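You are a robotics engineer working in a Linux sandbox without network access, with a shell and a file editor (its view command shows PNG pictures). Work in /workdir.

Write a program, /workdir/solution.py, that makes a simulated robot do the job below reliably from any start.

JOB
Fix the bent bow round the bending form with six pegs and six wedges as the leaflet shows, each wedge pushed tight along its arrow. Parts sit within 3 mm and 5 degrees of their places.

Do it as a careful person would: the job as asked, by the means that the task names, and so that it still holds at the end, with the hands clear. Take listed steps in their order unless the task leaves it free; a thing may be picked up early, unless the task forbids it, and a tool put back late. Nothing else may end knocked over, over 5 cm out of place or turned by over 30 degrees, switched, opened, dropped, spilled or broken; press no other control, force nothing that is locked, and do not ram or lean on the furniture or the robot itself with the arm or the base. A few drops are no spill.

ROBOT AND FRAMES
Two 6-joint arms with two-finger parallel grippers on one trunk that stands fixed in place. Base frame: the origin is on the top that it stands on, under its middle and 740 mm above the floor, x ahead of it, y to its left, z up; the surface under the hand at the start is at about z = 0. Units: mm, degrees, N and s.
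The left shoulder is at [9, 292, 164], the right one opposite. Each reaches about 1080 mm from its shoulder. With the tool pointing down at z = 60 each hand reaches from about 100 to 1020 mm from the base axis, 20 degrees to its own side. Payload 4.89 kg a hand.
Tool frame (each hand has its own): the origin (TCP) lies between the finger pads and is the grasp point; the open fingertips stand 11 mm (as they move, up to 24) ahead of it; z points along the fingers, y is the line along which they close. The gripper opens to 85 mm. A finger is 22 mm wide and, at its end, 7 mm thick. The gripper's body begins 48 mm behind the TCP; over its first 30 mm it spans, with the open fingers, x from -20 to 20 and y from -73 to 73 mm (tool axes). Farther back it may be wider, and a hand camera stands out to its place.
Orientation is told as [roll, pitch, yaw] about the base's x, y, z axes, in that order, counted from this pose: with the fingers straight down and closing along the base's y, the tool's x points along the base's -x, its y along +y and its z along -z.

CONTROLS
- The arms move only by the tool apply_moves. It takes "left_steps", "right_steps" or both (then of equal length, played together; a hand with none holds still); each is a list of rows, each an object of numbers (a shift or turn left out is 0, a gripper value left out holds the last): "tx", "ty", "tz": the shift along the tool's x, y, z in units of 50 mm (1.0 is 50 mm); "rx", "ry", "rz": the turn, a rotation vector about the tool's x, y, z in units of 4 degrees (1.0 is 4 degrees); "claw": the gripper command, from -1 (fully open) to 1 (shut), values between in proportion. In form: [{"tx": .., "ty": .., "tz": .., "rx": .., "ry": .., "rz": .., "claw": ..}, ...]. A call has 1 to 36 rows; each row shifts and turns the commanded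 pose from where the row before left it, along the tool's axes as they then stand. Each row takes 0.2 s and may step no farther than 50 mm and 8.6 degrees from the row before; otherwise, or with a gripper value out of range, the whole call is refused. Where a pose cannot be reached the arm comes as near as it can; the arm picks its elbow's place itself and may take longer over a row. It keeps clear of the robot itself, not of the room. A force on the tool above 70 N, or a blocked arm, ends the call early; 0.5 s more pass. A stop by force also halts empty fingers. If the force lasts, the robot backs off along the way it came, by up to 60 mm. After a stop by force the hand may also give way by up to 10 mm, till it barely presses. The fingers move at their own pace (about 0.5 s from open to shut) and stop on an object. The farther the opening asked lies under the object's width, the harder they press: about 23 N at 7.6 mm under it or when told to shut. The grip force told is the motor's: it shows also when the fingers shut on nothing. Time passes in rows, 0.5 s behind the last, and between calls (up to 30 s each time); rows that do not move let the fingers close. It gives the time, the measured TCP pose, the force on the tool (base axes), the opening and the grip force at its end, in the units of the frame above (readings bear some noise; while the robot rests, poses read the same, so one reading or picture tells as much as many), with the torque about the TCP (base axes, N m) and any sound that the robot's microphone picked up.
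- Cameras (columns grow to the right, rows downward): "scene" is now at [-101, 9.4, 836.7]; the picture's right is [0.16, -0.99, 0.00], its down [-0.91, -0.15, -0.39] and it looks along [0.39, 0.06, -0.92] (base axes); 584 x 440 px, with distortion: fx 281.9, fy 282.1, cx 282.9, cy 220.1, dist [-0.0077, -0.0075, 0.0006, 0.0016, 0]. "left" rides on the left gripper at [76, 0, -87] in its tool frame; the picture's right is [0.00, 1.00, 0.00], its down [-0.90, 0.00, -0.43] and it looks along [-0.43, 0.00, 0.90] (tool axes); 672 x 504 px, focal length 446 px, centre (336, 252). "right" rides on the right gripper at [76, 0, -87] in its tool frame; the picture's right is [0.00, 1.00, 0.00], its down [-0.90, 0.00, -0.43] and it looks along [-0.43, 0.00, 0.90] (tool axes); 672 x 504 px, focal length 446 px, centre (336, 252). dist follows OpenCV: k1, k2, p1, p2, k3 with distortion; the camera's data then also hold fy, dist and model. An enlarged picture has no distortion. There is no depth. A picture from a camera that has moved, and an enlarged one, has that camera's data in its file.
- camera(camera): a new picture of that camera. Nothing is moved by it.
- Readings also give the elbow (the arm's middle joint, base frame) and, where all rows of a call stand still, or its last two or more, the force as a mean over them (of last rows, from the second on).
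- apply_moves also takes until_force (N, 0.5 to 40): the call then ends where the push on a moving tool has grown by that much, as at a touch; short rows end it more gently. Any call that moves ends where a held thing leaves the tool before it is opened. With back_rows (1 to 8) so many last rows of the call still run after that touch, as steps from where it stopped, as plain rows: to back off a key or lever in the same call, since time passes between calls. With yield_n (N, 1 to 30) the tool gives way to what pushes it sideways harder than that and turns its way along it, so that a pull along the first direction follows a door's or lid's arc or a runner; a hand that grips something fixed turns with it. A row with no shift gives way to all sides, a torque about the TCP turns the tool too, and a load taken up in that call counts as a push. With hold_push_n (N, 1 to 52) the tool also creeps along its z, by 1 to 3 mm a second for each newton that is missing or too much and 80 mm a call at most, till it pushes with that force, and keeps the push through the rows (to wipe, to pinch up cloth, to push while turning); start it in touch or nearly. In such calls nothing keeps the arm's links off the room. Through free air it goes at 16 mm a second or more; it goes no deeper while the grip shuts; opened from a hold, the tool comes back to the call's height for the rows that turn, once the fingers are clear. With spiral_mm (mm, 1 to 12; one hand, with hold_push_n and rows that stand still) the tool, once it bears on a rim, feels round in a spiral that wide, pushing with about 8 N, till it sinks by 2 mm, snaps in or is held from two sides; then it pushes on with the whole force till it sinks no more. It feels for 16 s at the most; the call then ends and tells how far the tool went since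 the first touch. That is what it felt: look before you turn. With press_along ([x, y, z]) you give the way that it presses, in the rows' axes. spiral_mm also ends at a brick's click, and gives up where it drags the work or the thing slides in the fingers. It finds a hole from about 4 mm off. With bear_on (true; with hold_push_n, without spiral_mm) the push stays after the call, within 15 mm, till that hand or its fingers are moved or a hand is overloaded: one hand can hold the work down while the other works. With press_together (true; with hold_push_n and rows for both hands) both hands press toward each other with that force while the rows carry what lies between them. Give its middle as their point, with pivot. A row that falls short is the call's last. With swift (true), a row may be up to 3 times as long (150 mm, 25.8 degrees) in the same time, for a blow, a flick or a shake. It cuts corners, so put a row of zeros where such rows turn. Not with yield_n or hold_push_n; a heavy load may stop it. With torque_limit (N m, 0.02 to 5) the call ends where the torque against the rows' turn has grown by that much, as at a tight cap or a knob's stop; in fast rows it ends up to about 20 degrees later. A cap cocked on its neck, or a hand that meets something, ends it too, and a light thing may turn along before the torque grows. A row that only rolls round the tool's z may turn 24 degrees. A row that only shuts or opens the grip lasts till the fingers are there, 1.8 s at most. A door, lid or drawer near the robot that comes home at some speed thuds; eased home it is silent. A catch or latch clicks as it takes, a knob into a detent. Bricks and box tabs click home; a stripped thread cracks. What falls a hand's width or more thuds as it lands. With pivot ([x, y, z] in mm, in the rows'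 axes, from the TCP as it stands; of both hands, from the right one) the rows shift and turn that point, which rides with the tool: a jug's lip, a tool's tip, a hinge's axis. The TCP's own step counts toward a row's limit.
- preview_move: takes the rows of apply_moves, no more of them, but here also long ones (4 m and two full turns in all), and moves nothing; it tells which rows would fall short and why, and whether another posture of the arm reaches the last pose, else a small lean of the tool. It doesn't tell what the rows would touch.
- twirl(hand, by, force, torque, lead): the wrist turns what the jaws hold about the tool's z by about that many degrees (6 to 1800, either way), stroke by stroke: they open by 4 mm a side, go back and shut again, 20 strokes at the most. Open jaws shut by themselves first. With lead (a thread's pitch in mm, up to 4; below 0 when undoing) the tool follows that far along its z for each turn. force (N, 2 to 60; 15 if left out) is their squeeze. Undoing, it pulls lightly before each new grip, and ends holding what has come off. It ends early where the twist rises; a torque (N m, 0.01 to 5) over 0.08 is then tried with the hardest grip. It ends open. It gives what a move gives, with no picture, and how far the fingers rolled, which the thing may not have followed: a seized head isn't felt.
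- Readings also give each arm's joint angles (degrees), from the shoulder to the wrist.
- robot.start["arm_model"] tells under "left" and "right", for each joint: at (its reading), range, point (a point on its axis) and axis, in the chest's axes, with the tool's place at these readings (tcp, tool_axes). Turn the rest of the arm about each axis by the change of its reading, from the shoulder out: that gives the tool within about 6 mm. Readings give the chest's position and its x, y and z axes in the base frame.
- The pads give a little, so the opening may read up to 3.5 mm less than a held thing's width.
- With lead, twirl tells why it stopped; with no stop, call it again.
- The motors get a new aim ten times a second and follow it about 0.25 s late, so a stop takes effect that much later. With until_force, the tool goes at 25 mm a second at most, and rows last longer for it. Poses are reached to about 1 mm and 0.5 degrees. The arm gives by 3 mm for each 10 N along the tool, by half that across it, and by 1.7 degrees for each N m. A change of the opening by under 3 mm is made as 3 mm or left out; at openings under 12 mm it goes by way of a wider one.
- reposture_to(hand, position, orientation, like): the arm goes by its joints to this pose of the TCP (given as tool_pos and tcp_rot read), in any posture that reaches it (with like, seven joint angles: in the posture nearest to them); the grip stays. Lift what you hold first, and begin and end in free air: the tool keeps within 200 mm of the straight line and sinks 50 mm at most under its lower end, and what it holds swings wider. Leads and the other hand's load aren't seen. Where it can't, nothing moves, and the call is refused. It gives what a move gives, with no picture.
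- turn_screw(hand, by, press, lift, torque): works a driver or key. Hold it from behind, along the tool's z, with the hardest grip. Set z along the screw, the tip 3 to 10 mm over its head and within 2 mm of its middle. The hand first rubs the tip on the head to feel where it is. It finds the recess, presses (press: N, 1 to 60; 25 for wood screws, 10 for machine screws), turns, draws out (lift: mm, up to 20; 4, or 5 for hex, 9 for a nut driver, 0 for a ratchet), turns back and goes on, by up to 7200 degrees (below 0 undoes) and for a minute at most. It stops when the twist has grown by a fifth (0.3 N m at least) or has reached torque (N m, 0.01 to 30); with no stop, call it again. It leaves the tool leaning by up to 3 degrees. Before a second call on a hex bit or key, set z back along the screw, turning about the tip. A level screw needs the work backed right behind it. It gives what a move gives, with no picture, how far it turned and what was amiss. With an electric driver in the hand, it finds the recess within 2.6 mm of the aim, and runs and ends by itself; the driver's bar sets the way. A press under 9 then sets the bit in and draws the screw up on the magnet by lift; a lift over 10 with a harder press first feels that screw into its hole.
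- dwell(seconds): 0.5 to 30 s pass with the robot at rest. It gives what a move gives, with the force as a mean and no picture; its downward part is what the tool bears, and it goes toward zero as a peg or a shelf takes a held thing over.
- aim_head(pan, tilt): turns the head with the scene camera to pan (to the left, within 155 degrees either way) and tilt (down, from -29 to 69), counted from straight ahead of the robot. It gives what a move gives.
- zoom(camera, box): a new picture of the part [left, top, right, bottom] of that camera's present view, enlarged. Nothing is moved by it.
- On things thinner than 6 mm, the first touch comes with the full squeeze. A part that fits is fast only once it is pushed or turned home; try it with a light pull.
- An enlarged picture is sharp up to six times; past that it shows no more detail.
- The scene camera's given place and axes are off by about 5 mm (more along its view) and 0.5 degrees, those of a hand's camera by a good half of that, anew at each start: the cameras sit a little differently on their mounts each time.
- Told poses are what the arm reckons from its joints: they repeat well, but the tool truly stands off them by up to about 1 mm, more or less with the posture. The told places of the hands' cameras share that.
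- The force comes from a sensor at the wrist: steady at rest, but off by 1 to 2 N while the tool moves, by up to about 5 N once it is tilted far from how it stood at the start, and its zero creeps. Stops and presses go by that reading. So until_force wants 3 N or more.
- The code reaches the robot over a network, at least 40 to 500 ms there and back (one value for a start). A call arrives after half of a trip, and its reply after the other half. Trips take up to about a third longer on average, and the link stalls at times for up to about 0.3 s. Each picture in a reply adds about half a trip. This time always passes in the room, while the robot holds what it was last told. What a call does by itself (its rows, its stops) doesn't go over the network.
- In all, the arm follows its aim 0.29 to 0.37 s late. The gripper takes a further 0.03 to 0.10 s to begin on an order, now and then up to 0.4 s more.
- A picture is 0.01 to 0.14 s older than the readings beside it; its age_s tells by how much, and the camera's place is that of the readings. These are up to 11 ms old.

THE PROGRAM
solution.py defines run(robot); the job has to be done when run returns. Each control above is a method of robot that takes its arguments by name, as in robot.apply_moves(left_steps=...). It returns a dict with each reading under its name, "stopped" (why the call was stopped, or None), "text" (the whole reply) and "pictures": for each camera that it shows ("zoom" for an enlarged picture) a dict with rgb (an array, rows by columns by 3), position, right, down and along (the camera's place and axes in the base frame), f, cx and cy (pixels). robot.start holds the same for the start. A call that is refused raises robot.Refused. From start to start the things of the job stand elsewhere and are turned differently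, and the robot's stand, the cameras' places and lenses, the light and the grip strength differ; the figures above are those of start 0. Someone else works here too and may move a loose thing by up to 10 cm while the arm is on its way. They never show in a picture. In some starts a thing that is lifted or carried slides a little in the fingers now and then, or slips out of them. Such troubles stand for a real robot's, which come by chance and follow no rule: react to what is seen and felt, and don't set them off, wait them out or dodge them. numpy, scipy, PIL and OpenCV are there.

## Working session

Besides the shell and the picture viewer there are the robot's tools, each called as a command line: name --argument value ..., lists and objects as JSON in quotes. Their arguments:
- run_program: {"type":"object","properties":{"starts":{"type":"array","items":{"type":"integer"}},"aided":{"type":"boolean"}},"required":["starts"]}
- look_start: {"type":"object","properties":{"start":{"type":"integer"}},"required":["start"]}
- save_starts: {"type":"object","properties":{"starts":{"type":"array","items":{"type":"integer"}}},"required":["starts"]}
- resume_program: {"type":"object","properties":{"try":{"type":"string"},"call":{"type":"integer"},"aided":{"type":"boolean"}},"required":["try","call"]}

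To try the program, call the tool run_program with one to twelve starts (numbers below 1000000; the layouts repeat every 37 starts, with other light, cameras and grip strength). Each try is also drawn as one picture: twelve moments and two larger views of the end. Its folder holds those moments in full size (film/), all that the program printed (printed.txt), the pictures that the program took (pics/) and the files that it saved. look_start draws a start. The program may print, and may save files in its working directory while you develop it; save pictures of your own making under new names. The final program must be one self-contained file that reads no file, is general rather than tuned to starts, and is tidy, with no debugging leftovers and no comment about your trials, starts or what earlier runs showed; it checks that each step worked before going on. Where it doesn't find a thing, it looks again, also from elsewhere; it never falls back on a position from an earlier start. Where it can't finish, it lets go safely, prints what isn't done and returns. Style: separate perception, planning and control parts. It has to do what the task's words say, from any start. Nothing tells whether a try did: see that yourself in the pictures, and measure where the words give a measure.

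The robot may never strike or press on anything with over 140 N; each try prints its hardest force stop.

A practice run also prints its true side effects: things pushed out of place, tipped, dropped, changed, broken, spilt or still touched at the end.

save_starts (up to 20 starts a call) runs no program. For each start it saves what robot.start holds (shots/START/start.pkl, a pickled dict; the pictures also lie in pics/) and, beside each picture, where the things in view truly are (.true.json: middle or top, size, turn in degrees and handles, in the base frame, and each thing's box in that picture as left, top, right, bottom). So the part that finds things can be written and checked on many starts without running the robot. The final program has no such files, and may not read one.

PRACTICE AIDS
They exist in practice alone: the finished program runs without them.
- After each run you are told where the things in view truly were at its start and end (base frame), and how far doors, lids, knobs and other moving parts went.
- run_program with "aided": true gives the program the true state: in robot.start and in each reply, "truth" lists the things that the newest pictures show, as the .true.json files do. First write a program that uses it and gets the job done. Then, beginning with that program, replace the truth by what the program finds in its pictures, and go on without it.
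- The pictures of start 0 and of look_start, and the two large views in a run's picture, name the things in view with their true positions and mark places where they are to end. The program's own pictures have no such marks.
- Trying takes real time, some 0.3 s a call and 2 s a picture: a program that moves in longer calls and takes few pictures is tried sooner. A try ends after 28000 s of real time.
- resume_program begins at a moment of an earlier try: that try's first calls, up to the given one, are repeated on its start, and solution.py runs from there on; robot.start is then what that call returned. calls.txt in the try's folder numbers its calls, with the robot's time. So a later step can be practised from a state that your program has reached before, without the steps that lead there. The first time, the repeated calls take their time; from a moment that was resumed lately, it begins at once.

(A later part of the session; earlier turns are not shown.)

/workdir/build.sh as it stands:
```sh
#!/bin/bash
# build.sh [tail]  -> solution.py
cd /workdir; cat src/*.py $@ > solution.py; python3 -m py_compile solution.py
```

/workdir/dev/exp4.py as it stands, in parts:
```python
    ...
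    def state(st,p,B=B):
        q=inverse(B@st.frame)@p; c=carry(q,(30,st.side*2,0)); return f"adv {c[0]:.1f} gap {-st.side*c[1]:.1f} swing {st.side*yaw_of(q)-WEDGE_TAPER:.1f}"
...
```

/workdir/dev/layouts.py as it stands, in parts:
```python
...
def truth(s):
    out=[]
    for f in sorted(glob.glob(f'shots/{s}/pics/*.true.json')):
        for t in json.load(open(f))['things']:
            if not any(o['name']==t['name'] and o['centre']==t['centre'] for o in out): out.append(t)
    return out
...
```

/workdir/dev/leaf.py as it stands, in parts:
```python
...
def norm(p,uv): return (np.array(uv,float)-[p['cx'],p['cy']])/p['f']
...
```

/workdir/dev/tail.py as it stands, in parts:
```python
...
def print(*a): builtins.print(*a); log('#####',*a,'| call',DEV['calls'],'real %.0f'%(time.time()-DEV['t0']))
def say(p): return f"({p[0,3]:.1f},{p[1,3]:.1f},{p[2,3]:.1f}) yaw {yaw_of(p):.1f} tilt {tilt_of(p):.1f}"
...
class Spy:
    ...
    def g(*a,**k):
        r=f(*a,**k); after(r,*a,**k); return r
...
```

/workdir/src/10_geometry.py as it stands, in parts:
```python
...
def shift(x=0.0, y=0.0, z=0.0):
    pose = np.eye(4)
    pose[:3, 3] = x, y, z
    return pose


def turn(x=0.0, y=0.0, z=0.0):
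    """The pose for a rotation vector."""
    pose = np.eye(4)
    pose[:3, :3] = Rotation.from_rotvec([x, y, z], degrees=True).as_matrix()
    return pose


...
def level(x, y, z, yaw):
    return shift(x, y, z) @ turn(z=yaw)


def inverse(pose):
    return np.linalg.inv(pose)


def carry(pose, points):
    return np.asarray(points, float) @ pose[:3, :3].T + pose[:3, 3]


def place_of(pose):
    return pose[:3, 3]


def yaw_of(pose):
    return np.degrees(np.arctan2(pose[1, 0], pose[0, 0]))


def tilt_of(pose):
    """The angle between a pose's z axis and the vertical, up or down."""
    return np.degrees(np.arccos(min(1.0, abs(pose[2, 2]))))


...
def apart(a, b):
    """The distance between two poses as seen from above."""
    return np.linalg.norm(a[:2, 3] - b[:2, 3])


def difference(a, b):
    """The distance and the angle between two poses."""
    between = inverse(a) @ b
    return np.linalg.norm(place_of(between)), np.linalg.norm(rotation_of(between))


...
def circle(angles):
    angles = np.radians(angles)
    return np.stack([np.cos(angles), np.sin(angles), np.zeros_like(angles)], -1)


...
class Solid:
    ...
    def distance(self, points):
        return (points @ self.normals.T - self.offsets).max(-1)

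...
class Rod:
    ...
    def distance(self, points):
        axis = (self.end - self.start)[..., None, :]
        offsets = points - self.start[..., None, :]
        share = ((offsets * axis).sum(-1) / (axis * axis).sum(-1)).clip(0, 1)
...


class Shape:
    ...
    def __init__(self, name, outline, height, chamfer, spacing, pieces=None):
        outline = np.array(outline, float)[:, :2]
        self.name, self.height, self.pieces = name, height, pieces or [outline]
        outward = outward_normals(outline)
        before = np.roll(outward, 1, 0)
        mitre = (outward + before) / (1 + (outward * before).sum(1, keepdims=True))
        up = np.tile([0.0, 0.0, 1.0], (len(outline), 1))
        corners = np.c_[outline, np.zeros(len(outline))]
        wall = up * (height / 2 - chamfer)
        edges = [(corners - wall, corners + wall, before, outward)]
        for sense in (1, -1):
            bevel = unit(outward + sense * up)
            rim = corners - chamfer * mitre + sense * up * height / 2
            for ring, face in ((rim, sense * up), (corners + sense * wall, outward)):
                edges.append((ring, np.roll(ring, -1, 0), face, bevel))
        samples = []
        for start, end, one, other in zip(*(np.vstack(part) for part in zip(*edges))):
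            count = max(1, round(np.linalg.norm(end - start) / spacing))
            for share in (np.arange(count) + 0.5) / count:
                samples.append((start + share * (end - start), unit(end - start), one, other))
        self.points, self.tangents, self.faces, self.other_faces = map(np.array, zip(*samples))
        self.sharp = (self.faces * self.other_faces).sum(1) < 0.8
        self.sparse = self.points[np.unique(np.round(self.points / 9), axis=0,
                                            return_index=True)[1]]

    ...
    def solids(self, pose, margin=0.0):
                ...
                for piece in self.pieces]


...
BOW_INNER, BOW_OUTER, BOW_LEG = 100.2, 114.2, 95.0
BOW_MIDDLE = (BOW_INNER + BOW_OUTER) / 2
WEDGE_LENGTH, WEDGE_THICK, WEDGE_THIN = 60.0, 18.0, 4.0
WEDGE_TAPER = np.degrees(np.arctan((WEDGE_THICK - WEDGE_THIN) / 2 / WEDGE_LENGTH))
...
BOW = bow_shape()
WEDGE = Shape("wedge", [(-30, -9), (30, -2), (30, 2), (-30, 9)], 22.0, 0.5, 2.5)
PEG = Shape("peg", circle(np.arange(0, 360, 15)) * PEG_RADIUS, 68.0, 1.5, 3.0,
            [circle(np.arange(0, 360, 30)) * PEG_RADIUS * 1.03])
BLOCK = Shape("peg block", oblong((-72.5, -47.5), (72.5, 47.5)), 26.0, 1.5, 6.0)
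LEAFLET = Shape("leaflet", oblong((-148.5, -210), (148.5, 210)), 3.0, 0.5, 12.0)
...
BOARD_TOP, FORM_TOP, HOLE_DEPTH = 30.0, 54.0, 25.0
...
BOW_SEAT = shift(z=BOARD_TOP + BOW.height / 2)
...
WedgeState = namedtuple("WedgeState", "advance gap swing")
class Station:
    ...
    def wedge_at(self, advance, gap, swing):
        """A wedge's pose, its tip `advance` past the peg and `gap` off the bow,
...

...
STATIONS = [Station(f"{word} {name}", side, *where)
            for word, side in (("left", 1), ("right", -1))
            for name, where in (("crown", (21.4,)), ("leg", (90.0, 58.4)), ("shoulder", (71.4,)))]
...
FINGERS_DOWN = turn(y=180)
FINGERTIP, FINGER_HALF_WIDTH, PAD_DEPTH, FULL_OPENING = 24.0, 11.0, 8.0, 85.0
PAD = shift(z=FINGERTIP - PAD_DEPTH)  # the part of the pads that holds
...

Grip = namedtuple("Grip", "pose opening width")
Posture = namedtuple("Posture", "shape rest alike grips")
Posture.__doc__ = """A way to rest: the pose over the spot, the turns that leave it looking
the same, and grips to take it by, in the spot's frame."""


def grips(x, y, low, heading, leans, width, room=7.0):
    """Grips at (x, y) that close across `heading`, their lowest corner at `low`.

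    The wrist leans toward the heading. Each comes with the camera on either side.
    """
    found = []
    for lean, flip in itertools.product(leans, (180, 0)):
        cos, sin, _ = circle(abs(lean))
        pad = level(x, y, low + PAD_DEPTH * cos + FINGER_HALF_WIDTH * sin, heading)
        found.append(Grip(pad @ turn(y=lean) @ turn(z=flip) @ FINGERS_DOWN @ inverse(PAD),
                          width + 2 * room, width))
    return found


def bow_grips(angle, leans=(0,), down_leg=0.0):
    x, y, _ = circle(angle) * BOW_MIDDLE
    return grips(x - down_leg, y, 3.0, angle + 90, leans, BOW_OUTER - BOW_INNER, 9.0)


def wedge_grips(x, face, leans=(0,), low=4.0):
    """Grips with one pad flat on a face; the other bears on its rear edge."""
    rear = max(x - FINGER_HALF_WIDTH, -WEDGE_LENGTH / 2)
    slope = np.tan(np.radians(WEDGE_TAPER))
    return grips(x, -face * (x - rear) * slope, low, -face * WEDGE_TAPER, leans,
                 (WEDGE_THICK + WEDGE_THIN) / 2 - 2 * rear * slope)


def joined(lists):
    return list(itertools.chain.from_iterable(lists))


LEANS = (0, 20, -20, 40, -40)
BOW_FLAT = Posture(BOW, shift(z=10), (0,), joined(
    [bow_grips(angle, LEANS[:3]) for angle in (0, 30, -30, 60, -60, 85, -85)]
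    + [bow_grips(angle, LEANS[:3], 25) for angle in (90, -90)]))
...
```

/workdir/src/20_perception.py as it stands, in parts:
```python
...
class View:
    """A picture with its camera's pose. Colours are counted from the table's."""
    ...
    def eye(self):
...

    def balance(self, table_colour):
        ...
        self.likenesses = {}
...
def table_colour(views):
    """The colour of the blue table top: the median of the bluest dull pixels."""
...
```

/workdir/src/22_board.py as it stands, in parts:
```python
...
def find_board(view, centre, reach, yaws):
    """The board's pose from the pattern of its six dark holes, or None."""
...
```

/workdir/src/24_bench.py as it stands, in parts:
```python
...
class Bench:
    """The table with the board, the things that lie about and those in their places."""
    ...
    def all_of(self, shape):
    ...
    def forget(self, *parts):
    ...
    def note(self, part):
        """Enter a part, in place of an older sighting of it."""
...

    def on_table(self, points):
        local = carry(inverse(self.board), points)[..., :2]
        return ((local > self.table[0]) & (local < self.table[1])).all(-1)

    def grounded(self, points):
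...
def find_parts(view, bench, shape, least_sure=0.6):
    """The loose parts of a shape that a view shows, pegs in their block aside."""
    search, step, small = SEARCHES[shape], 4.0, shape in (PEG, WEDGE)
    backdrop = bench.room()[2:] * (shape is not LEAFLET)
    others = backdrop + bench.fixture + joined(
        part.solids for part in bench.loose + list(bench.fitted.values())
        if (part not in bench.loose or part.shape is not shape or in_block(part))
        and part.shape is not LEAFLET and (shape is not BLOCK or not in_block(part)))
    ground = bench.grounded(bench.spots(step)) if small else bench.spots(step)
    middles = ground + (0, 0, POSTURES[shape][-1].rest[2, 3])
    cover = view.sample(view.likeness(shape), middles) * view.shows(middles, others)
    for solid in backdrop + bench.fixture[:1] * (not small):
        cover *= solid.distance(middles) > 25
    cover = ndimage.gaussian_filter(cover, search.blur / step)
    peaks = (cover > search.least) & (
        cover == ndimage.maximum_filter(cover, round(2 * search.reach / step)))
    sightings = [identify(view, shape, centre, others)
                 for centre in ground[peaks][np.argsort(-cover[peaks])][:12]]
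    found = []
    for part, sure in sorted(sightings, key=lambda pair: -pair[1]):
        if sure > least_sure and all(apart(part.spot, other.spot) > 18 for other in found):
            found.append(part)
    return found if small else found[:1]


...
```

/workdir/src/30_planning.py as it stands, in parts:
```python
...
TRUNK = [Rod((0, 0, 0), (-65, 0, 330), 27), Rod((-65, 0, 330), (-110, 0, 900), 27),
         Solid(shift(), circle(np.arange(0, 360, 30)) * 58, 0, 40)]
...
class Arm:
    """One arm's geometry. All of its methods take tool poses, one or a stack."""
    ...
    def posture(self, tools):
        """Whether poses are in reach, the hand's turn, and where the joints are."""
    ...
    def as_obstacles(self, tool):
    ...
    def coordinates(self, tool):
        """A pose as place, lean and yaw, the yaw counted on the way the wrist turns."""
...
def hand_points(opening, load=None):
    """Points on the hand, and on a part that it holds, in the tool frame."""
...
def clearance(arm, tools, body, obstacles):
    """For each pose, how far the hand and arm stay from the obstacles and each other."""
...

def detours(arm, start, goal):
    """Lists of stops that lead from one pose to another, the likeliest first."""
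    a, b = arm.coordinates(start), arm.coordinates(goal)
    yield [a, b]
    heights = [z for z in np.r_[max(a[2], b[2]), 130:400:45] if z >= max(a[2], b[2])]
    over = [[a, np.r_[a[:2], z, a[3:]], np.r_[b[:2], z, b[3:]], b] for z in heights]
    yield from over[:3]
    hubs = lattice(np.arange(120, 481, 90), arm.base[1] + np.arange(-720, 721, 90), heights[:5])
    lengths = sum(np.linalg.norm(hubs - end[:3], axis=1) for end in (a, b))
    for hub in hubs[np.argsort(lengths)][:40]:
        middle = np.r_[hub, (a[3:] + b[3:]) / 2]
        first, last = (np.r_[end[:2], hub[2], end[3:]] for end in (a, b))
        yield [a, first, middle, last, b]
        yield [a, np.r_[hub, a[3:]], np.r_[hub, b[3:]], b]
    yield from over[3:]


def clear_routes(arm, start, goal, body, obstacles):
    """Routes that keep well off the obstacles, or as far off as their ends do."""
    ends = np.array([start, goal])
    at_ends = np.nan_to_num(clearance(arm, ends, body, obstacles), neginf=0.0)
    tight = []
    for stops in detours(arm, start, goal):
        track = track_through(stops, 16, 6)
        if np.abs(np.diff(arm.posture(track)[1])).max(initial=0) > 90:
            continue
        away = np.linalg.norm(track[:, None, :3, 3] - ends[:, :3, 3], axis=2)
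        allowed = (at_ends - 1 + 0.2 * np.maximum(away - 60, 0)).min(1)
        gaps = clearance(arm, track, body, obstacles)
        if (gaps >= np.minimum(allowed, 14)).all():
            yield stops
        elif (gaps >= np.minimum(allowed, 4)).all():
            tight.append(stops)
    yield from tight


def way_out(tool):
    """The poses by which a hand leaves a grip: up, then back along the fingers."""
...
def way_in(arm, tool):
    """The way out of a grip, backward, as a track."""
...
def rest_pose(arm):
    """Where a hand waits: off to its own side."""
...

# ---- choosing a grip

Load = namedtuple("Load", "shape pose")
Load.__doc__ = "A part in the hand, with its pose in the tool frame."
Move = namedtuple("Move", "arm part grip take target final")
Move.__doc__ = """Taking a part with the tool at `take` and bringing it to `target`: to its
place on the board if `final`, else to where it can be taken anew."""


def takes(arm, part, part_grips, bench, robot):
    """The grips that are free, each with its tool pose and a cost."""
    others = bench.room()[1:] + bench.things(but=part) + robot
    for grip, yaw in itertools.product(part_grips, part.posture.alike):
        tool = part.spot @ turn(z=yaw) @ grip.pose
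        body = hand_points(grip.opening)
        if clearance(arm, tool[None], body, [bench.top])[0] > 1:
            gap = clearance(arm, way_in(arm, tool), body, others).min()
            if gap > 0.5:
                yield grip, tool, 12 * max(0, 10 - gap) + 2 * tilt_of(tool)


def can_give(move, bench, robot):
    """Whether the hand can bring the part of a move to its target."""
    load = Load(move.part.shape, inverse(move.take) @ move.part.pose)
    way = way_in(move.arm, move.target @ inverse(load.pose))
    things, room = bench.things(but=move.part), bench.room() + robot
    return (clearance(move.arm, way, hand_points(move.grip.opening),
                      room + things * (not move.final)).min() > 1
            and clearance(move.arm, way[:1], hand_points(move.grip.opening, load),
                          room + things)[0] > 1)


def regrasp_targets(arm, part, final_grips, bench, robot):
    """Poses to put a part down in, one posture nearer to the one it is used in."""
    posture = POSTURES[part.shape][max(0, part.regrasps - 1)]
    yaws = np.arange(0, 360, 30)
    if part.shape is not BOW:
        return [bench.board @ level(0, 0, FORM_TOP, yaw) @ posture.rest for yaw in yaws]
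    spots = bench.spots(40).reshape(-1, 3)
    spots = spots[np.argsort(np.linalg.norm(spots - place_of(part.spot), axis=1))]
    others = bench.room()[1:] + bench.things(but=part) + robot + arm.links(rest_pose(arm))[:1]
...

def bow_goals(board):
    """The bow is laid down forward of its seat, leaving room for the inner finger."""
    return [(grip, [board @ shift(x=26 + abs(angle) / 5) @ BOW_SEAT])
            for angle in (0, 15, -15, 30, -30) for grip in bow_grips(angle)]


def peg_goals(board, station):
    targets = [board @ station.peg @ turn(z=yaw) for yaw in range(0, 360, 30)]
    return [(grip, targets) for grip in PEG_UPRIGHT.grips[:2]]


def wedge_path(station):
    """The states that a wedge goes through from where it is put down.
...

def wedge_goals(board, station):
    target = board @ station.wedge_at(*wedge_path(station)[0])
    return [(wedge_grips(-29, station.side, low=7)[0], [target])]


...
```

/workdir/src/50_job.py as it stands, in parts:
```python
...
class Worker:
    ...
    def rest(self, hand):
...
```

```bash
cd /workdir; cat dev/layouts.py dev/viz.py dev/mont.py; head -5 runs/017_start14/calls.txt | cut -c1-200; ls runs/017_start14/pics | head -8; du -sh runs shots; df -h . | tail -1
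```

```text
from viz import *
import json,glob,pickle
def truth(s):
    out=[]
    for f in sorted(glob.glob(f'shots/{s}/pics/*.true.json')):
        for t in json.load(open(f))['things']:
            if not any(o['name']==t['name'] and o['centre']==t['centre'] for o in out): out.append(t)
    return out
if __name__=='__main__':
  for s in range(37):
    T=truth(s); st=pickle.load(open(f'shots/{s}/start.pkl','rb')); v=View(st['pictures']['scene'],np.eye(4))
    b=find_board(v,(350,0),250,np.arange(-20,21,2))
    line=f"{s:2d} B({b[0,3]:.0f},{b[1,3]:.0f}) "
    for t in T:
        if 'bow' in t['name']:
            h=t['yaw']+90; c=np.array(t['centre'][:2])+97.7*circle(np.array(h))[:2]
            line+=f"bow({t['centre'][0]:.0f},{t['centre'][1]:.0f},h{wrap(h):.0f}) r={np.hypot(c[0]-60,c[1]-420):.0f} "
    line+='W:'+' '.join(f"({t['centre'][0]:.0f},{t['centre'][1]:.0f}){'*' if np.hypot(t['centre'][0]-60,t['centre'][1]+420)<270 else ''}{'m' if np.hypot(*t['centre'][:2])<160 else ''}" for t in T if 'wedge' in t['name'])
    print(line)
import sys; sys.path.insert(0,'/workdir'); sys.path.insert(0,'/workdir/dev')
import numpy as np, cv2
from solution import *
from tools import load
np.set_printoptions(suppress=True,precision=2,linewidth=200)
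def tool_of(pic):
    told=View(pic,np.eye(4)).told
    c,s=np.cos(np.radians(25.4)),np.sin(np.radians(25.4))
    M=np.eye(4); M[:3,0]=(0,1,0); M[:3,1]=(-c,0,-s); M[:3,2]=(-s,0,c); M[:3,3]=(76.4,0,-87)
    return told@inverse(M)
def draw(im,view,shape,pose,k=1,col=(0,255,0)):
    for cr,cc in((False,col),(True,(255,255,0))):
        p,_=shape.edges(pose,view.eye,cr)
        for u,v in view.pixels(p):
            if abs(u)<5000 and abs(v)<5000: cv2.circle(im,(int(round(((u+.5)*k-.5)*8)),int(round(((v+.5)*k-.5)*8))),6,cc,-1,cv2.LINE_AA,3)
def say(p): return f"({p[0,3]:.1f},{p[1,3]:.1f},{p[2,3]:.1f}) yaw {yaw_of(p):.1f} tilt {tilt_of(p):.1f}"
import cv2,numpy as np,sys
# usage: mont.py out cols rot scale files...
out,cols,rot,sc=sys.argv[1],int(sys.argv[2]),int(sys.argv[3]),float(sys.argv[4])
ims=[cv2.imread(f) for f in sys.argv[5:]]
ims=[cv2.rotate(i,cv2.ROTATE_180) if rot else i for i in ims]
H=max(i.shape[0] for i in ims);W=max(i.shape[1] for i in ims)
o=[]
for i,f in zip(ims,sys.argv[5:]):
    c=np.zeros((H,W,3),np.uint8); c[:i.shape[0],:i.shape[1]]=i
    c=cv2.resize(c,None,fx=sc,fy=sc,interpolation=cv2.INTER_AREA)
    cv2.putText(c,f.split('/')[-1],(3,14),0,0.45,(0,255,255),1); o.append(c)
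while len(o)%cols: o.append(np.zeros_like(o[0]))
cv2.imwrite(out,np.vstack([np.hstack(o[r:r+cols]) for r in range(0,len(o),cols)]))
1 1.6 s apply_moves
2 3.0 s apply_moves
3 3.2 s preview_move
4 8.6 s apply_moves
5 8.9 s preview_move
000_left.json
000_left.png
000_right.json
000_right.png
000_scene.json
000_scene.png
008_zoom.json
008_zoom.png
440M	runs
146M	shots
/dev/vda        252G  2.0G   80G   3% /
```

```bash
cd /workdir; python3 dev/mont.py dev/a.png 2 0 0.8 runs/017_start14/v077_bow.jpg runs/017_start14/v009_bow.jpg runs/017_start14/v444_wedge.jpg runs/017_start14/v243_wedge.jpg; grep -A3 "^ 77 \|^ 9 zoom\|^ 10 zoom" runs/017_start14/log.txt | cut -c1-200
```

```text
 9 zoom survey<get_ready<attempt {'camera': 'scene', 'box': [313, 149, 497, 309]}
   identify peg block [ 478. -269.    0.] ('BLOCK_FLAT', '(485.9,-277.8,0.0) yaw 68.9 tilt 0.0') 0.91
  find peg block [('BLOCK_FLAT', '(485.9,-277.8,0.0) yaw 68.9 tilt 0.0', [])]
   refit peg (491.0,-333.4,6.0) yaw 68.9 tilt 0.0 0.85 [([494.0, -336.0, 40.0], -111.0, 0)]
--
 10 zoom survey<get_ready<attempt {'camera': 'scene', 'box': [68, 152, 275, 313]}
   identify bow [390. 511.   0.] ('BOW_FLAT', '(336.9,434.1,0.0) yaw 28.5 tilt 0.0') 0.97
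  find bow [('BOW_FLAT', '(336.9,434.1,0.0) yaw 28.5 tilt 0.0', [([346.0, 435.0, 10.0], -62.0, 0)])]
 11 zoom survey<get_ready<attempt {'camera': 'scene', 'box': [335, 240, 542, 439]}
--
 77 camera look_over<look_for<recover {'camera': 'left'}
   identify bow [429. 421.   0.] ('BOW_FLAT', '(339.3,428.9,0.0) yaw 17.4 tilt 0.0') 0.84
  find bow [('BOW_FLAT', '(339.3,428.9,0.0) yaw 17.4 tilt 0.0', [([347.0, 434.0, 10.0], -61.0, 0)])]
 79 t129.6 l follow<travel<look_over rows 4 [304.8, 427.5, 230.1] [-0.2, 0.0, 1.9] F [0.7, 0.2, 0.1] T [-0.01, 0.12, -0.01] w 0.0 
```

View /workdir/dev/a.png

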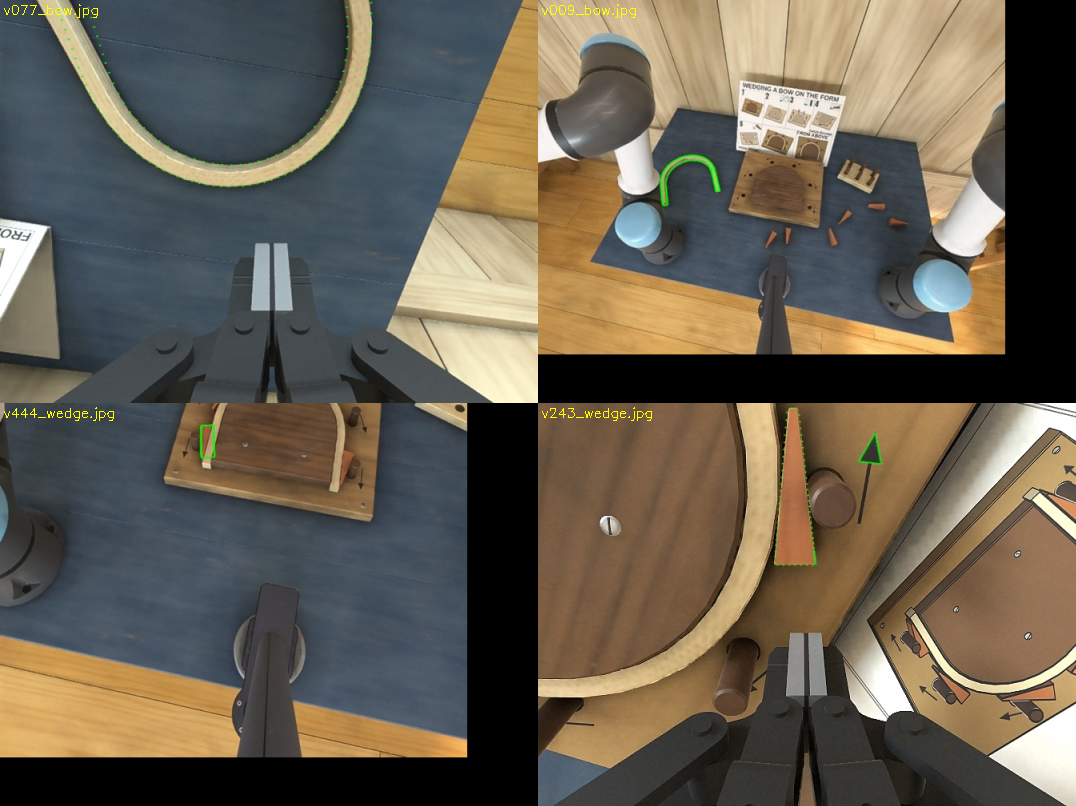

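```bash
cd /workdir; cp -r src /tmp/src_ctx4; python3 - <<'EOF'
import re
p='src/10_geometry.py'; s=open(p).read()
a=s.index('Grip = namedtuple("Grip"'); 
s=s[:a]+'''Grip = namedtuple("Grip", "pose opening width")
Posture = namedtuple("Posture", "shape rest alike shifting turning", defaults=((), ()))
Posture.__doc__ = """A way to rest: the pose over the spot, and the turns that leave it looking
the same. With the `shifting` grips it can be put elsewhere as it lies, with the `turning`
ones it can be put down in another posture. Grips are given in the spot's frame."""


def grips(x, y, low, heading, leans, width, room=7.0):
    """Grips at (x, y) that close across `heading`, their lowest corner at `low`.

    The wrist leans toward the heading. Each comes with the camera on either side.
    """
    found = []
    for lean, flip in itertools.product(leans, (180, 0)):
        cos, sin, _ = circle(abs(lean))
        pad = level(x, y, low + PAD_DEPTH * cos + FINGER_HALF_WIDTH * sin, heading)
        found.append(Grip(pad @ turn(y=lean) @ turn(z=flip) @ FINGERS_DOWN @ inverse(PAD),
                          width + 2 * room, width))
    return found


def joined(lists):
    return list(itertools.chain.from_iterable(lists))


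def bow_grips(angle, leans=(0,), down_leg=0.0):
    x, y, _ = circle(angle) * BOW_MIDDLE
    return grips(x - down_leg, y, 3.0, angle + 90, leans, BOW_OUTER - BOW_INNER, 9.0)


def wedge_grips(x, face, leans=(0,), low=4.0, room=7.0):
    """Grips with one pad flat on a face; the other bears on its rear edge."""
    rear = max(x - FINGER_HALF_WIDTH, -WEDGE_LENGTH / 2)
    slope = np.tan(np.radians(WEDGE_TAPER))
    return grips(x, -face * (x - rear) * slope, low, -face * WEDGE_TAPER, leans,
                 (WEDGE_THICK + WEDGE_THIN) / 2 - 2 * rear * slope, room)


def end_grips(length):
    """Grips from end to end, for what lies along a wall. Wide-open fingers are shorter."""
    return joined(grips(0, y, -3.0, 90, [0], length, 6.0) for y in (0, 6, -6))


LEANS = (0, 20, -20, 40, -40)
BOW_FLAT = Posture(BOW, shift(z=10), (0,), joined(
    [bow_grips(angle, LEANS[:3]) for angle in (0, 30, -30, 60, -60, 85, -85)]
    + [bow_grips(angle, LEANS[:3], 25) for angle in (90, -90)]))
PEG_UPRIGHT = Posture(PEG, shift(z=34), range(0, 180, 30), grips(0, 0, 50, 0, LEANS, 16))
PEG_LYING = Posture(PEG, shift(z=8) @ turn(y=90), (0, 180),
                    joined(grips(x, 0, 2, 0, LEANS[:3], 16) for x in (0, 26)) + end_grips(68),
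                    joined(grips(x, 0, 2, 0, (45, 55), 16, 10) for x in (16, 24, 2)))
WEDGE_UPRIGHT = Posture(WEDGE, shift(z=11), (0,), end_grips(WEDGE_LENGTH) + joined(
    wedge_grips(x, face, LEANS, low) for x in (-12, -26, 4) for face, low in ((1, 4), (-1, 10))))
WEDGE_ON_SIDE = Posture(WEDGE, shift(z=5.46) @ turn(y=WEDGE_TAPER) @ turn(x=90), (0,),
                        joined(grips(x, 0, 2, 0, LEANS[:3], 22) for x in (-8, -28, 12))
                        + end_grips(WEDGE_LENGTH),
                        joined(grips(x, 0, 2, 0, (50, 40), 22) for x in (-6, 4)))
WEDGE_ON_END = Posture(WEDGE, shift(z=30) @ turn(y=-90), (0, 180),
                       grips(0, 0, 20, 90, LEANS[:3], 22), grips(-5, 0, 12, 0, (-45,), 15, 9))
BLOCK_FLAT = Posture(BLOCK, shift(z=13), (0, 180))
LEAFLET_LEANING = Posture(LEAFLET, shift(z=132.5) @ turn(y=-63), (0,))

# For each shape the posture that it is used in comes first; each of the others
# is turned into the one before it by a regrasp.
POSTURES = {BOW: [BOW_FLAT], PEG: [PEG_UPRIGHT, PEG_LYING], BLOCK: [BLOCK_FLAT],
            WEDGE: [WEDGE_UPRIGHT, WEDGE_ON_END, WEDGE_ON_SIDE], LEAFLET: [LEAFLET_LEANING]}


def turns_needed(posture):
    return [each is posture for each in POSTURES[posture.shape]].index(True)


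class Part:
    """A thing at rest. `spot` is the frame on the surface under it."""

    def __init__(self, posture, spot):
        self.posture, self.spot, self.shape = posture, spot, posture.shape
        self.pose = spot @ posture.rest
        self.solids = self.shape.solids(self.pose, margin=1.5)

    @property
    def centre(self):
        return carry(self.pose, self.shape.centre)


def resting(posture, pose):
    return Part(posture, pose @ inverse(posture.rest))

'''
s=s.replace('''        self.sparse = self.points[''','''        self.centre = (self.points.min(0) + self.points.max(0)) / 2
        self.sparse = self.points[''')
open(p,'w').write(s)

p='src/30_planning.py'; s=open(p).read()
a=s.index('# ---- choosing a grip'); b=s.index('def bow_goals')
s=s[:a]+'''# ---- choosing a grip

Load = namedtuple("Load", "shape pose")
Load.__doc__ = "A part in the hand, with its pose in the tool frame."
Move = namedtuple("Move", "arm part grip take target parked")
Move.__doc__ = """Taking a part with the tool at `take` and bringing it to the pose `target`.
That is its place on the board, unless it is to be `parked` there in some posture."""


class Planner:
    """Chooses which part to take, with which arm and by which grip."""

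    def __init__(self, bench, arms):
        self.bench, self.arms = bench, arms
        self.failed = []  # moves whose grip is not to be tried again

    def robot(self, arm):
        """What stands in an arm's way while the other one rests."""
        return TRUNK + joined(other.as_obstacles(rest_pose(other))
                              for other in self.arms if other is not arm)

    def has_failed(self, arm, take):
        return any(move.arm is arm and max(difference(move.take, take)) < 6
                   for move in self.failed)

    def takes(self, arm, part, part_grips, but=None):
        """The grips that are free, each with its tool pose and a cost."""
        others = self.bench.room()[1:] + self.bench.things(but or part) + self.robot(arm)
        for grip, yaw in itertools.product(part_grips, part.posture.alike):
            tool = part.spot @ turn(z=yaw) @ grip.pose
            body = hand_points(grip.opening)
            if clearance(arm, tool[None], body, [self.bench.top])[0] > 1:
                gap = clearance(arm, way_in(arm, tool), body, others).min()
                if gap > 0.5:
                    yield grip, tool, 12 * max(0, 10 - gap) + 2 * tilt_of(tool) + grip.width

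    def can_give(self, move):
        """Whether the hand can bring the part of a move to its target."""
        load = Load(move.part.shape, inverse(move.take) @ move.part.pose)
        way = way_in(move.arm, move.target @ inverse(load.pose))
        things, room = self.bench.things(move.part), self.bench.room() + self.robot(move.arm)
        empty, laden = hand_points(move.grip.opening), hand_points(move.grip.width, load)
        return (clearance(move.arm, way, empty, room + things * bool(move.parked)).min() > 1
                and clearance(move.arm, way[:1], laden, room + things)[0] > 1
                and any(clear_routes(move.arm, way_out(move.take)[-1], way[0], laden,
                                     room + things)))

    def free_poses(self, part, posture):
        """Where a part could be put down: a wedge on the form, the rest on the table."""
        bench, yaws = self.bench, np.arange(0, 360, 30)
        if part.shape is WEDGE:
            yield from (bench.board @ level(0, 0, FORM_TOP, yaw) @ posture.rest for yaw in yaws)
            return
        spots = bench.spots(40).reshape(-1, 3)
        spots = spots[np.argsort(np.linalg.norm(spots - place_of(part.spot), axis=1))]
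        others = bench.room()[1:] + bench.things(part) + joined(map(self.robot, self.arms))
        room = 25 if part.shape is BOW else 80
        for spot, yaw in itertools.product(spots[:400], yaws):
            pose = level(*spot, yaw) @ posture.rest
            points = carry(pose, part.shape.sparse)
            if (bench.on_table(points, room).all()
                    and all(other.distance(points).min() > room for other in others)):
                yield pose

    def parking(self, part, posture, final_grips):
        """Poses to put a part down in, from which it can be taken on with ease."""
        onward = posture.turning if turns_needed(posture) else final_grips[:2]
        usable = (pose for pose in self.free_poses(part, posture) if any(
            cost < grip.width + 2 * tilt_of(tool) + 1 for arm in self.arms
            for grip, tool, cost in self.takes(arm, resting(posture, pose), onward, but=part)))
        return list(itertools.islice(usable, 24))

    def options(self, part, goals, kind):
        """Moves of one kind for a part, each with a cost."""
        final_grips, turns = [grip for grip, _ in goals], turns_needed(part.posture)
        part_grips, parked = {
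            "final": (final_grips * (turns == 0), None),
            "turn": (part.posture.turning, POSTURES[part.shape][turns - 1]),
            "shift": (part.posture.shifting, part.posture)}[kind]
        free = [(arm, *take) for arm in self.arms for take in self.takes(arm, part, part_grips)]
        targets = self.parking(part, parked, final_grips) if free and parked else []
        for arm, grip, take, cost in free:
            cost += 0.3 * np.linalg.norm(place_of(part.spot) - arm.base)
            if not parked:
                rank = [each is grip for each in final_grips].index(True)
                targets, cost = goals[rank][1], cost + 25 * rank
            for target in targets:
                give = target @ inverse(part.pose) @ take
                turning = abs(arm.posture(give)[1] - arm.posture(take)[1])
                yield (cost + 0.1 * turning + 0.1 * apart(give, take),
                       Move(arm, part, grip, take, target, parked))

    def moves(self, shape, goals, busy_arm):
        """The moves that bring a part of this shape on toward its place, the best first.

        `goals` are pairs of a grip and the poses that it can bring the part to. What
        lies on the board comes first, then what needs no regrasp.
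        """
        for on_board, kind in itertools.product((True, False), ("final", "turn", "shift")):
            options = joined(self.options(part, goals, kind) for part in self.bench.all_of(shape)
                             if self.bench.on_board(part.centre) == on_board)
            options.sort(key=lambda option: option[0] + 40 * (option[1].arm is not busy_arm))
            for _, move in options:
                if not self.has_failed(move.arm, move.take) and self.can_give(move):
                    yield move


'''+s[b:]
s=s.replace("return [(grip, targets) for grip in PEG_UPRIGHT.grips[:2]]","return [(grip, targets) for grip in PEG_UPRIGHT.shifting[:2]]")
a=s.index('def wedge_goals')
s=s[:a]+'''def on_path(station, advance):
    """The state on a wedge's path that has this advance."""
    advances, gaps, swings = np.transpose(wedge_path(station))
    return WedgeState(advance, np.interp(advance, advances, gaps),
                      np.interp(advance, advances, swings))


def can_push(station, state):
    """Whether a wedge lies so that a push takes it between its peg and the bow."""
    _, gap, swing = on_path(station, state.advance)
    return -8 < state.advance < 35 and abs(state.gap - gap) < 4 and abs(state.swing - swing) < 11


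def wedge_goals(board, station):
    target = board @ station.wedge_at(*wedge_path(station)[0])
    return [(wedge_grips(-29, station.side, low=7)[0], [target])]


def behind_wedge(station, state):
    """The shut hand at a wedge's thick end, in the board's frame."""
    outward = -station.side * (7 if station.on_leg else 5)
    behind = -WEDGE_LENGTH / 2 - FINGER_HALF_WIDTH
    return (station.wedge_at(*state) @ shift(behind, outward, FINGERTIP + 5 - WEDGE.height / 2)
            @ turn(x=180))


def pushing_track(station, state):
    """The shut hand's poses that take a wedge from a state to the end of its path."""
    first = behind_wedge(station, on_path(station, state.advance))
    rear = carry(inverse(first) @ station.wedge_at(*state), WEDGE.sparse)[:, 0].min()
    onward = [each for each in wedge_path(station) if each.advance > state.advance + 2]
    return [first @ shift(x=rear - FINGER_HALF_WIDTH - room) for room in (4, 0)] + [
        behind_wedge(station, each) for each in onward]

'''
open(p,'w').write(s)

p='src/24_bench.py'; s=open(p).read()
s=s.replace('''    def on_table(self, points):
        local = carry(inverse(self.board), points)[..., :2]
        return ((local > self.table[0]) & (local < self.table[1])).all(-1)
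''','''    def on_table(self, points, margin=0.0):
        local = carry(inverse(self.board), points)[..., :2]
        return ((local > self.table[0] + margin) & (local < self.table[1] - margin)).all(-1)

    def on_board(self, point):
        return self.fixture[0].distance(np.r_[point[:2], 1.0]) < 0

    def is_fitted(self, part):
        """Whether a sighting is of a part that is in its place."""
        return any(other.shape is part.shape and apart(other.pose, part.pose) < 22
                   for other in self.fitted.values())
''')
s=s.replace('''        if sure > least_sure and all(apart(part.spot, other.spot) > 18 for other in found):
''','''        if (sure > least_sure and bench.on_table(part.centre) and not bench.is_fitted(part)
                and all(apart(part.spot, other.spot) > 18 for other in found)):
''')
open(p,'w').write(s)
EOF
cat > dev/t_plan.py <<'EOF'
from viz import *
from layouts import truth
import pickle,time,sys
def make(s):
    T=truth(s); st=pickle.load(open(f'shots/{s}/start.pkl','rb')); v=View(st['pictures']['scene'],np.eye(4)); v.balance(table_colour([v]))
    b=find_board(v,(350,0),250,np.arange(-20,21,2)); bench=Bench(b,(np.array([-405,-600]),np.array([395,600])))
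    A=[Arm(st['arm_model'][k],np.array(st['chest position'])) for k in('left','right')]
    for t in T:
        c=t['centre']
        if 'bow' in t['name']: h=t['yaw']+90; bench.note(Part(BOW_FLAT,level(*(np.array(c)-9.5*circle(np.array(h)))[:2],0,h)))
        if 'wedge' in t['name']: bench.note(Part(WEDGE_UPRIGHT,level(c[0],c[1],0,t['yaw'])))
        if 'walnut' in t['name']: bench.note(Part(PEG_UPRIGHT,level(c[0],c[1],6,0)))
        if 'block' in t['name']: bench.note(Part(BLOCK_FLAT,level(c[0],c[1],0,t['yaw'])))
        if 'leaflet' in t['name']: bench.note(Part(LEAFLET_LEANING,level(c[0]-27,c[1],0,t['yaw']+90)))
    return bench,A,v
def step(bench,A,shape,goals):
    out=''; P=Planner(bench,A)
    for k in range(5):
        m=None
        for c in P.moves(shape,goals,A[1]):
            if any(clear_routes(c.arm,rest_pose(c.arm),way_out(c.take)[-1],hand_points(c.grip.opening),bench.room()+bench.things()+P.robot(c.arm))): m=c; break
            P.failed.append(c); out+='x'
        if m is None: return out+'NONE'+str([(p.spot[:2,3].round(),round(yaw_of(p.spot))) for p in bench.all_of(shape)]),None
        out+=('L' if m.arm.side>0 else 'R')+('' if not m.parked else f'r{tilt_of(m.take):.0f}'+'e'*(m.grip.width>50))
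        bench.forget(m.part)
        if not m.parked: return out,m
        out+='>'; bench.note(resting(m.parked,m.target))
    return out+'LOOP',None
if __name__=='__main__':
  for s in map(int,sys.argv[1:]) if sys.argv[1:] else range(37):
    t=time.time(); bench,A,v=make(s); line=f'{s} '
    line+=step(bench,A,BOW,bow_goals(bench.board))[0]+' |'; bench.fitted['bow']=resting(BOW_FLAT,bench.board@BOW_SEAT)
    for i,st in enumerate(STATIONS):
        if i in(0,3): o,m=step(bench,A,PEG,peg_goals(bench.board,st)); line+=' '+o
        bench.fitted[st,PEG]=resting(PEG_UPRIGHT,bench.board@st.peg)
    bench.forget(*bench.all_of(PEG)); line+=' |'
    for st in STATIONS[:len(bench.all_of(WEDGE))]:
        o,m=step(bench,A,WEDGE,wedge_goals(bench.board,st)); line+=' '+o
        if m is None: break
        bench.fitted[st,WEDGE]=resting(WEDGE_UPRIGHT,bench.board@st.wedge_at(*st.drawn))
    print(line,round(time.time()-t),flush=True)
EOF
./build.sh; export OMP_NUM_THREADS=1 OPENBLAS_NUM_THREADS=1; (python3 dev/t_plan.py $(seq 0 2 36) > dev/plan_a.txt 2>&1 &) ; (python3 dev/t_plan.py $(seq 1 2 36) > dev/plan_b.txt 2>&1 &); sleep 45; cat dev/plan_a.txt dev/plan_b.txt
```

```text
0 Lr0>L | R R | R R R R NONE[(array([  35., -287.]), -110)] 10
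2 L | R R | R R R R xNONE[(array([213., -65.]), 78), (array([  90., -244.]), 86)] 11
4 L | R R | R R R R xNONE[(array([ 207., -349.]), -141), (array([ 505., -341.]), -17)] 14
6 L | R R | R R R R R R 7
1 L | R R | R R R R xxNONE[(array([ 282., -297.]), 27), (array([ 181., -231.]), 83)] 22
3 Lr0>L | R R | R R R R NONE[(array([ 660., -295.]), -8)] 14
```

```bash
cd /workdir; sleep 100; sort -n dev/plan_a.txt dev/plan_b.txt | cut -c1-100; cat > /tmp/d.py <<'EOF'
import sys; sys.path.insert(0,'/workdir/dev')
from t_plan import *
bench,A,v=make(0); bench.forget(*bench.all_of(PEG),*bench.all_of(BOW)); bench.fitted['bow']=resting(BOW_FLAT,bench.board@BOW_SEAT)
for st in STATIONS: bench.fitted[st,PEG]=resting(PEG_UPRIGHT,bench.board@st.peg)
P=Planner(bench,A); print(say(bench.board))
for st in STATIONS:
    g,(t,)=wedge_goals(bench.board,st)[0]
    give=t@inverse(WEDGE_UPRIGHT.rest)@g.pose
    for a in A:
        way=way_in(a,give); print(st.name,a.side,say(give@FINGERS_DOWN),a.posture(give)[1].round(),clearance(a,way,hand_points(g.opening),bench.room()+P.robot(a)).round())
EOF
python3 /tmp/d.py
```

```text
0 Lr0>L | R R | R R R R NONE[(array([  35., -287.]), -110)] 10
1 L | R R | R R R R xxNONE[(array([ 282., -297.]), 27), (array([ 181., -231.]), 83)] 22
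2 L | R R | R R R R xNONE[(array([213., -65.]), 78), (array([  90., -244.]), 86)] 11
3 Lr0>L | R R | R R R R NONE[(array([ 660., -295.]), -8)] 14
4 L | R R | R R R R xNONE[(array([ 207., -349.]), -141), (array([ 505., -341.]), -17)] 14
5 L | R R | R R xNONE[(array([ 262., -428.]), -162), (array([ 149., -242.]), 65), (array([ 251., -25
6 L | R R | R R R R R R 7
7 L | R R | R R R R xNONE[(array([ 162., -195.]), 102), (array([ 583., -240.]), -19)] 14
8 xxxxxxxxLr0>xxxxxxxLr0>Lr0>Lr0>Lr0>LOOP | R R | R xxNONE[(array([ 286., -330.]), -34), (array([ 67
9 L | R R | R R R xNONE[(array([ 181., -223.]), -13), (array([ 78., -57.]), -72), (array([ 247., -34
10 L | R R | R R R R xNONE[(array([ 255., -361.]), 73), (array([ 262., -246.]), 44)] 12
11 L | R R | R R R R NONE[(array([ 235., -317.]), 74), (array([ 521., -370.]), -10)] 11
13 xxLr0>xxL | R R | R R R R xNONE[(array([ 197., -271.]), -44)] 35
15 L | R R | R R R R R xNONE[(array([ 143., -204.]), 88)] 17
17 L | R R | R R R R R 8
(334.5,47.5,0.0) yaw 0.0 tilt 0.0
left crown 1.0 (486.1,51.3,61.0) yaw -50.6 tilt 0.0 -51.0 [55. 49. 43. 37. 30. 24. 17.]
left crown -1.0 (486.1,51.3,61.0) yaw -50.6 tilt 0.0 -51.0 [55. 49. 43. 37. 30. 24. 17.]
left leg 1.0 (327.4,193.0,61.0) yaw 21.0 tilt 0.0 21.0 [170. 166. 159. 152. 146. 139. 132.]
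left leg -1.0 (327.4,193.0,61.0) yaw 21.0 tilt 0.0 21.0 [138. 139. 137. 136. 134. 133. 131.]
left shoulder 1.0 (429.0,166.1,61.0) yaw -0.6 tilt 0.0 -1.0 [129. 122. 116. 110. 104.  97.  90.]
left shoulder -1.0 (429.0,166.1,61.0) yaw -0.6 tilt 0.0 -1.0 [129. 122. 116. 110. 104.  97.  90.]
right crown 1.0 (486.1,43.7,61.0) yaw 50.6 tilt 0.0 51.0 [55. 48. 42. 36. 30. 23. 16.]
right crown -1.0 (486.1,43.7,61.0) yaw 50.6 tilt 0.0 51.0 [55. 48. 42. 36. 30. 23. 16.]
right leg 1.0 (327.4,-98.0,61.0) yaw -21.0 tilt 0.0 -21.0 [177. 174. 172. 169. 167. 164. 162.]
right leg -1.0 (327.4,-98.0,61.0) yaw -21.0 tilt 0.0 -21.0 [209. 202. 196. 190. 184. 177. 170.]
right shoulder 1.0 (429.0,-71.1,61.0) yaw 0.6 tilt 0.0 1.0 [124. 118. 112. 106.  99.  93.  86.]
right shoulder -1.0 (429.0,-71.1,61.0) yaw 0.6 tilt 0.0 1.0 [124. 118. 112. 106.  99.  93.  86.]
```

```bash
cd /workdir; pkill -f t_plan.py; python3 - <<'EOF'
p='src/30_planning.py'; s=open(p).read()
a=s.index('def detours'); b=s.index('def clear_routes')
s=s[:a]+'''def detours(arm, start, goal):
    """Lists of stops that lead from one pose to another, the likeliest first.

    They go straight, or up and over, or up and on an arc round the arm's base.
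    """
    a, b = arm.coordinates(start), arm.coordinates(goal)
    yield [a, b]
    first, last = (np.degrees(np.arctan2(*(end[:3] - arm.base)[1::-1])) for end in (a, b))
    headings = np.linspace(first, last, 2 + int(abs(last - first) // 25))
    lowest = max(a[2], b[2])
    for z in np.r_[lowest, np.arange(lowest + 40, 420, 45)]:
        over_a, over_b = (np.r_[end[:2], z, end[3:]] for end in (a, b))
        yield [a, over_a, over_b, b]
        for radius in (400, 320, 500, 600):
            arc = np.linspace(over_a, over_b, len(headings))
            arc[:, :2] = (arm.base + radius * circle(headings))[:, :2]
            yield [a, over_a, *arc, over_b, b]


'''+s[b:]
s=s.replace('''        usable = (pose for pose in self.free_poses(part, posture) if any(
            cost < grip.width + 2 * tilt_of(tool) + 1 for arm in self.arms
            for grip, tool, cost in self.takes(arm, resting(posture, pose), onward, but=part)))
''','''        usable = (pose for pose in self.free_poses(part, posture) if any(
            any(self.takes(arm, resting(posture, pose), onward, but=part, least=5))
            for arm in self.arms))
''')
s=s.replace("def takes(self, arm, part, part_grips, but=None):","def takes(self, arm, part, part_grips, but=None, least=0.5):")
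s=s.replace("if gap > 0.5:","if gap > least:")
open(p,'w').write(s)
EOF
./build.sh; export OMP_NUM_THREADS=1 OPENBLAS_NUM_THREADS=1; (python3 dev/t_plan.py $(seq 0 2 36) > dev/plan_a.txt 2>&1 &) ; timeout 570 python3 dev/t_plan.py $(seq 1 2 36) > dev/plan_b.txt 2>&1; sleep 5;  sort -n dev/plan_a.txt dev/plan_b.txt | cut -c1-140
```

```text
                                                                                           ~~~^^~~~~~~~~~~~~~~~~
                                                                                           ~~~^^~~~~~~~~~~~~~~~~
        ~~~~^^^^^^^^^^^^^^^^^^^^^^^^^^^^^^^^^^^^^^^^^^^
        ~~~~^^^^^^^^^^^^^^^^^^^^^^^^^^^^^^^^^^^^^^^^^^^
    o,m=step(bench,A,WEDGE,wedge_goals(bench.board,st)); line+=' '+o
    o,m=step(bench,A,WEDGE,wedge_goals(bench.board,st)); line+=' '+o
    out+=('L' if m.arm.side>0 else 'R')+('' if not m.parked else f'r{tilt_of(m.take):.0f}'+'e'*(m.grip.width>50))
    out+=('L' if m.arm.side>0 else 'R')+('' if not m.parked else f'r{tilt_of(m.take):.0f}'+'e'*(m.grip.width>50))
  File "/workdir/dev/t_plan.py", line 24, in step
  File "/workdir/dev/t_plan.py", line 24, in step
  File "/workdir/dev/t_plan.py", line 38, in <module>
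  File "/workdir/dev/t_plan.py", line 38, in <module>
Traceback (most recent call last):
Traceback (most recent call last):
TypeError: can't multiply sequence by non-int of type 'numpy.bool'
TypeError: can't multiply sequence by non-int of type 'numpy.bool'
```

```bash
cd /workdir; sed -i "s/'e'\*(m.grip.width>50)/'e'*int(m.grip.width>50)/" dev/t_plan.py; export OMP_NUM_THREADS=1 OPENBLAS_NUM_THREADS=1; (python3 dev/t_plan.py $(seq 0 2 36) > dev/plan_a.txt 2>&1 &) ; timeout 570 python3 dev/t_plan.py $(seq 1 2 36) > dev/plan_b.txt 2>&1; sleep 5;  sort -n dev/plan_a.txt dev/plan_b.txt | cut -c1-140
```

```text
0 Lr0>L | R R | R R R R xxxRr40>R 12
1 L | R R | R R R R xxRr0>R xRr20>R 16
2 L | R R | R R R R xRr20>R NONE[(array([213., -65.]), 78)] 13
3 Lr0>L | R R | R R R R Rr0>R 11
4 L | R R | R R R R xRr20>L xRr0>R 16
5 L | R R | R R xRr20>R Rr20>R Rr0e>R 16
6 L | R R | R R R R R R 8
7 L | R R | R R R R xRr0>R Rr0e>R 15
8 xxxxxxxxLr0>xxxxxxxLr0>Lr0>Lr0>Lr0>LOOP | R R | R xxRr0>R xRr20>R Rr20>R Rr0>R 45
9 L | R R | R R R xRr0>L xRr20>L Rr20>L 20
10 L | R R | R R R R xRr0>L Rr20>L 8
11 L | R R | R R R R Rr20>R Rr0>R 15
12 L | R R | Rr0>Rr0>Rr0>Rr0>Rr0>LOOP 25
13 Lr0>xL | R R | R R R R xRr20>R 19
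14 L | R R | R R R R R R 7
15 L | R R | R R R R R xRr20>R 13
16 L | R R | R R R R R 7
17 L | R R | R R R R R 5
18 xxLr0>xxxxxxLr0>Lr0>Lr0>Lr0>LOOP | R R | R xxRr0>R xxRr0>R xRr20>R Rr20>R 33
19 xL | R R | R R R xxRr20>R 14
20 L | R R | R R R R R Rr20>R 5
21 L | R R | R R R xL Rr0>R 5
22 L | R R | Rr0>Rr0>Rr0>Rr0>Rr0>LOOP 23
23 Lr0>L | R R | R R R xRr0>R Rr20>R Rr20>R 21
24 xLr0>xxxxxLr0>Lr0>Lr0>Lr0>LOOP | R R | R R R xRr40>R 25
25 L | R R | R R R R xRr0>R Rr20>R 13
27 L | R R | R R L Rr20>R Rr0e>L Rr20>L 17
29 L | R R | R R R R 5
31 L | R R | R R R R R Rr20>R 8
33 L | R R | R R R R Rr20>R 7
35 L | R R | R R R R R Rr0e>R 8
```

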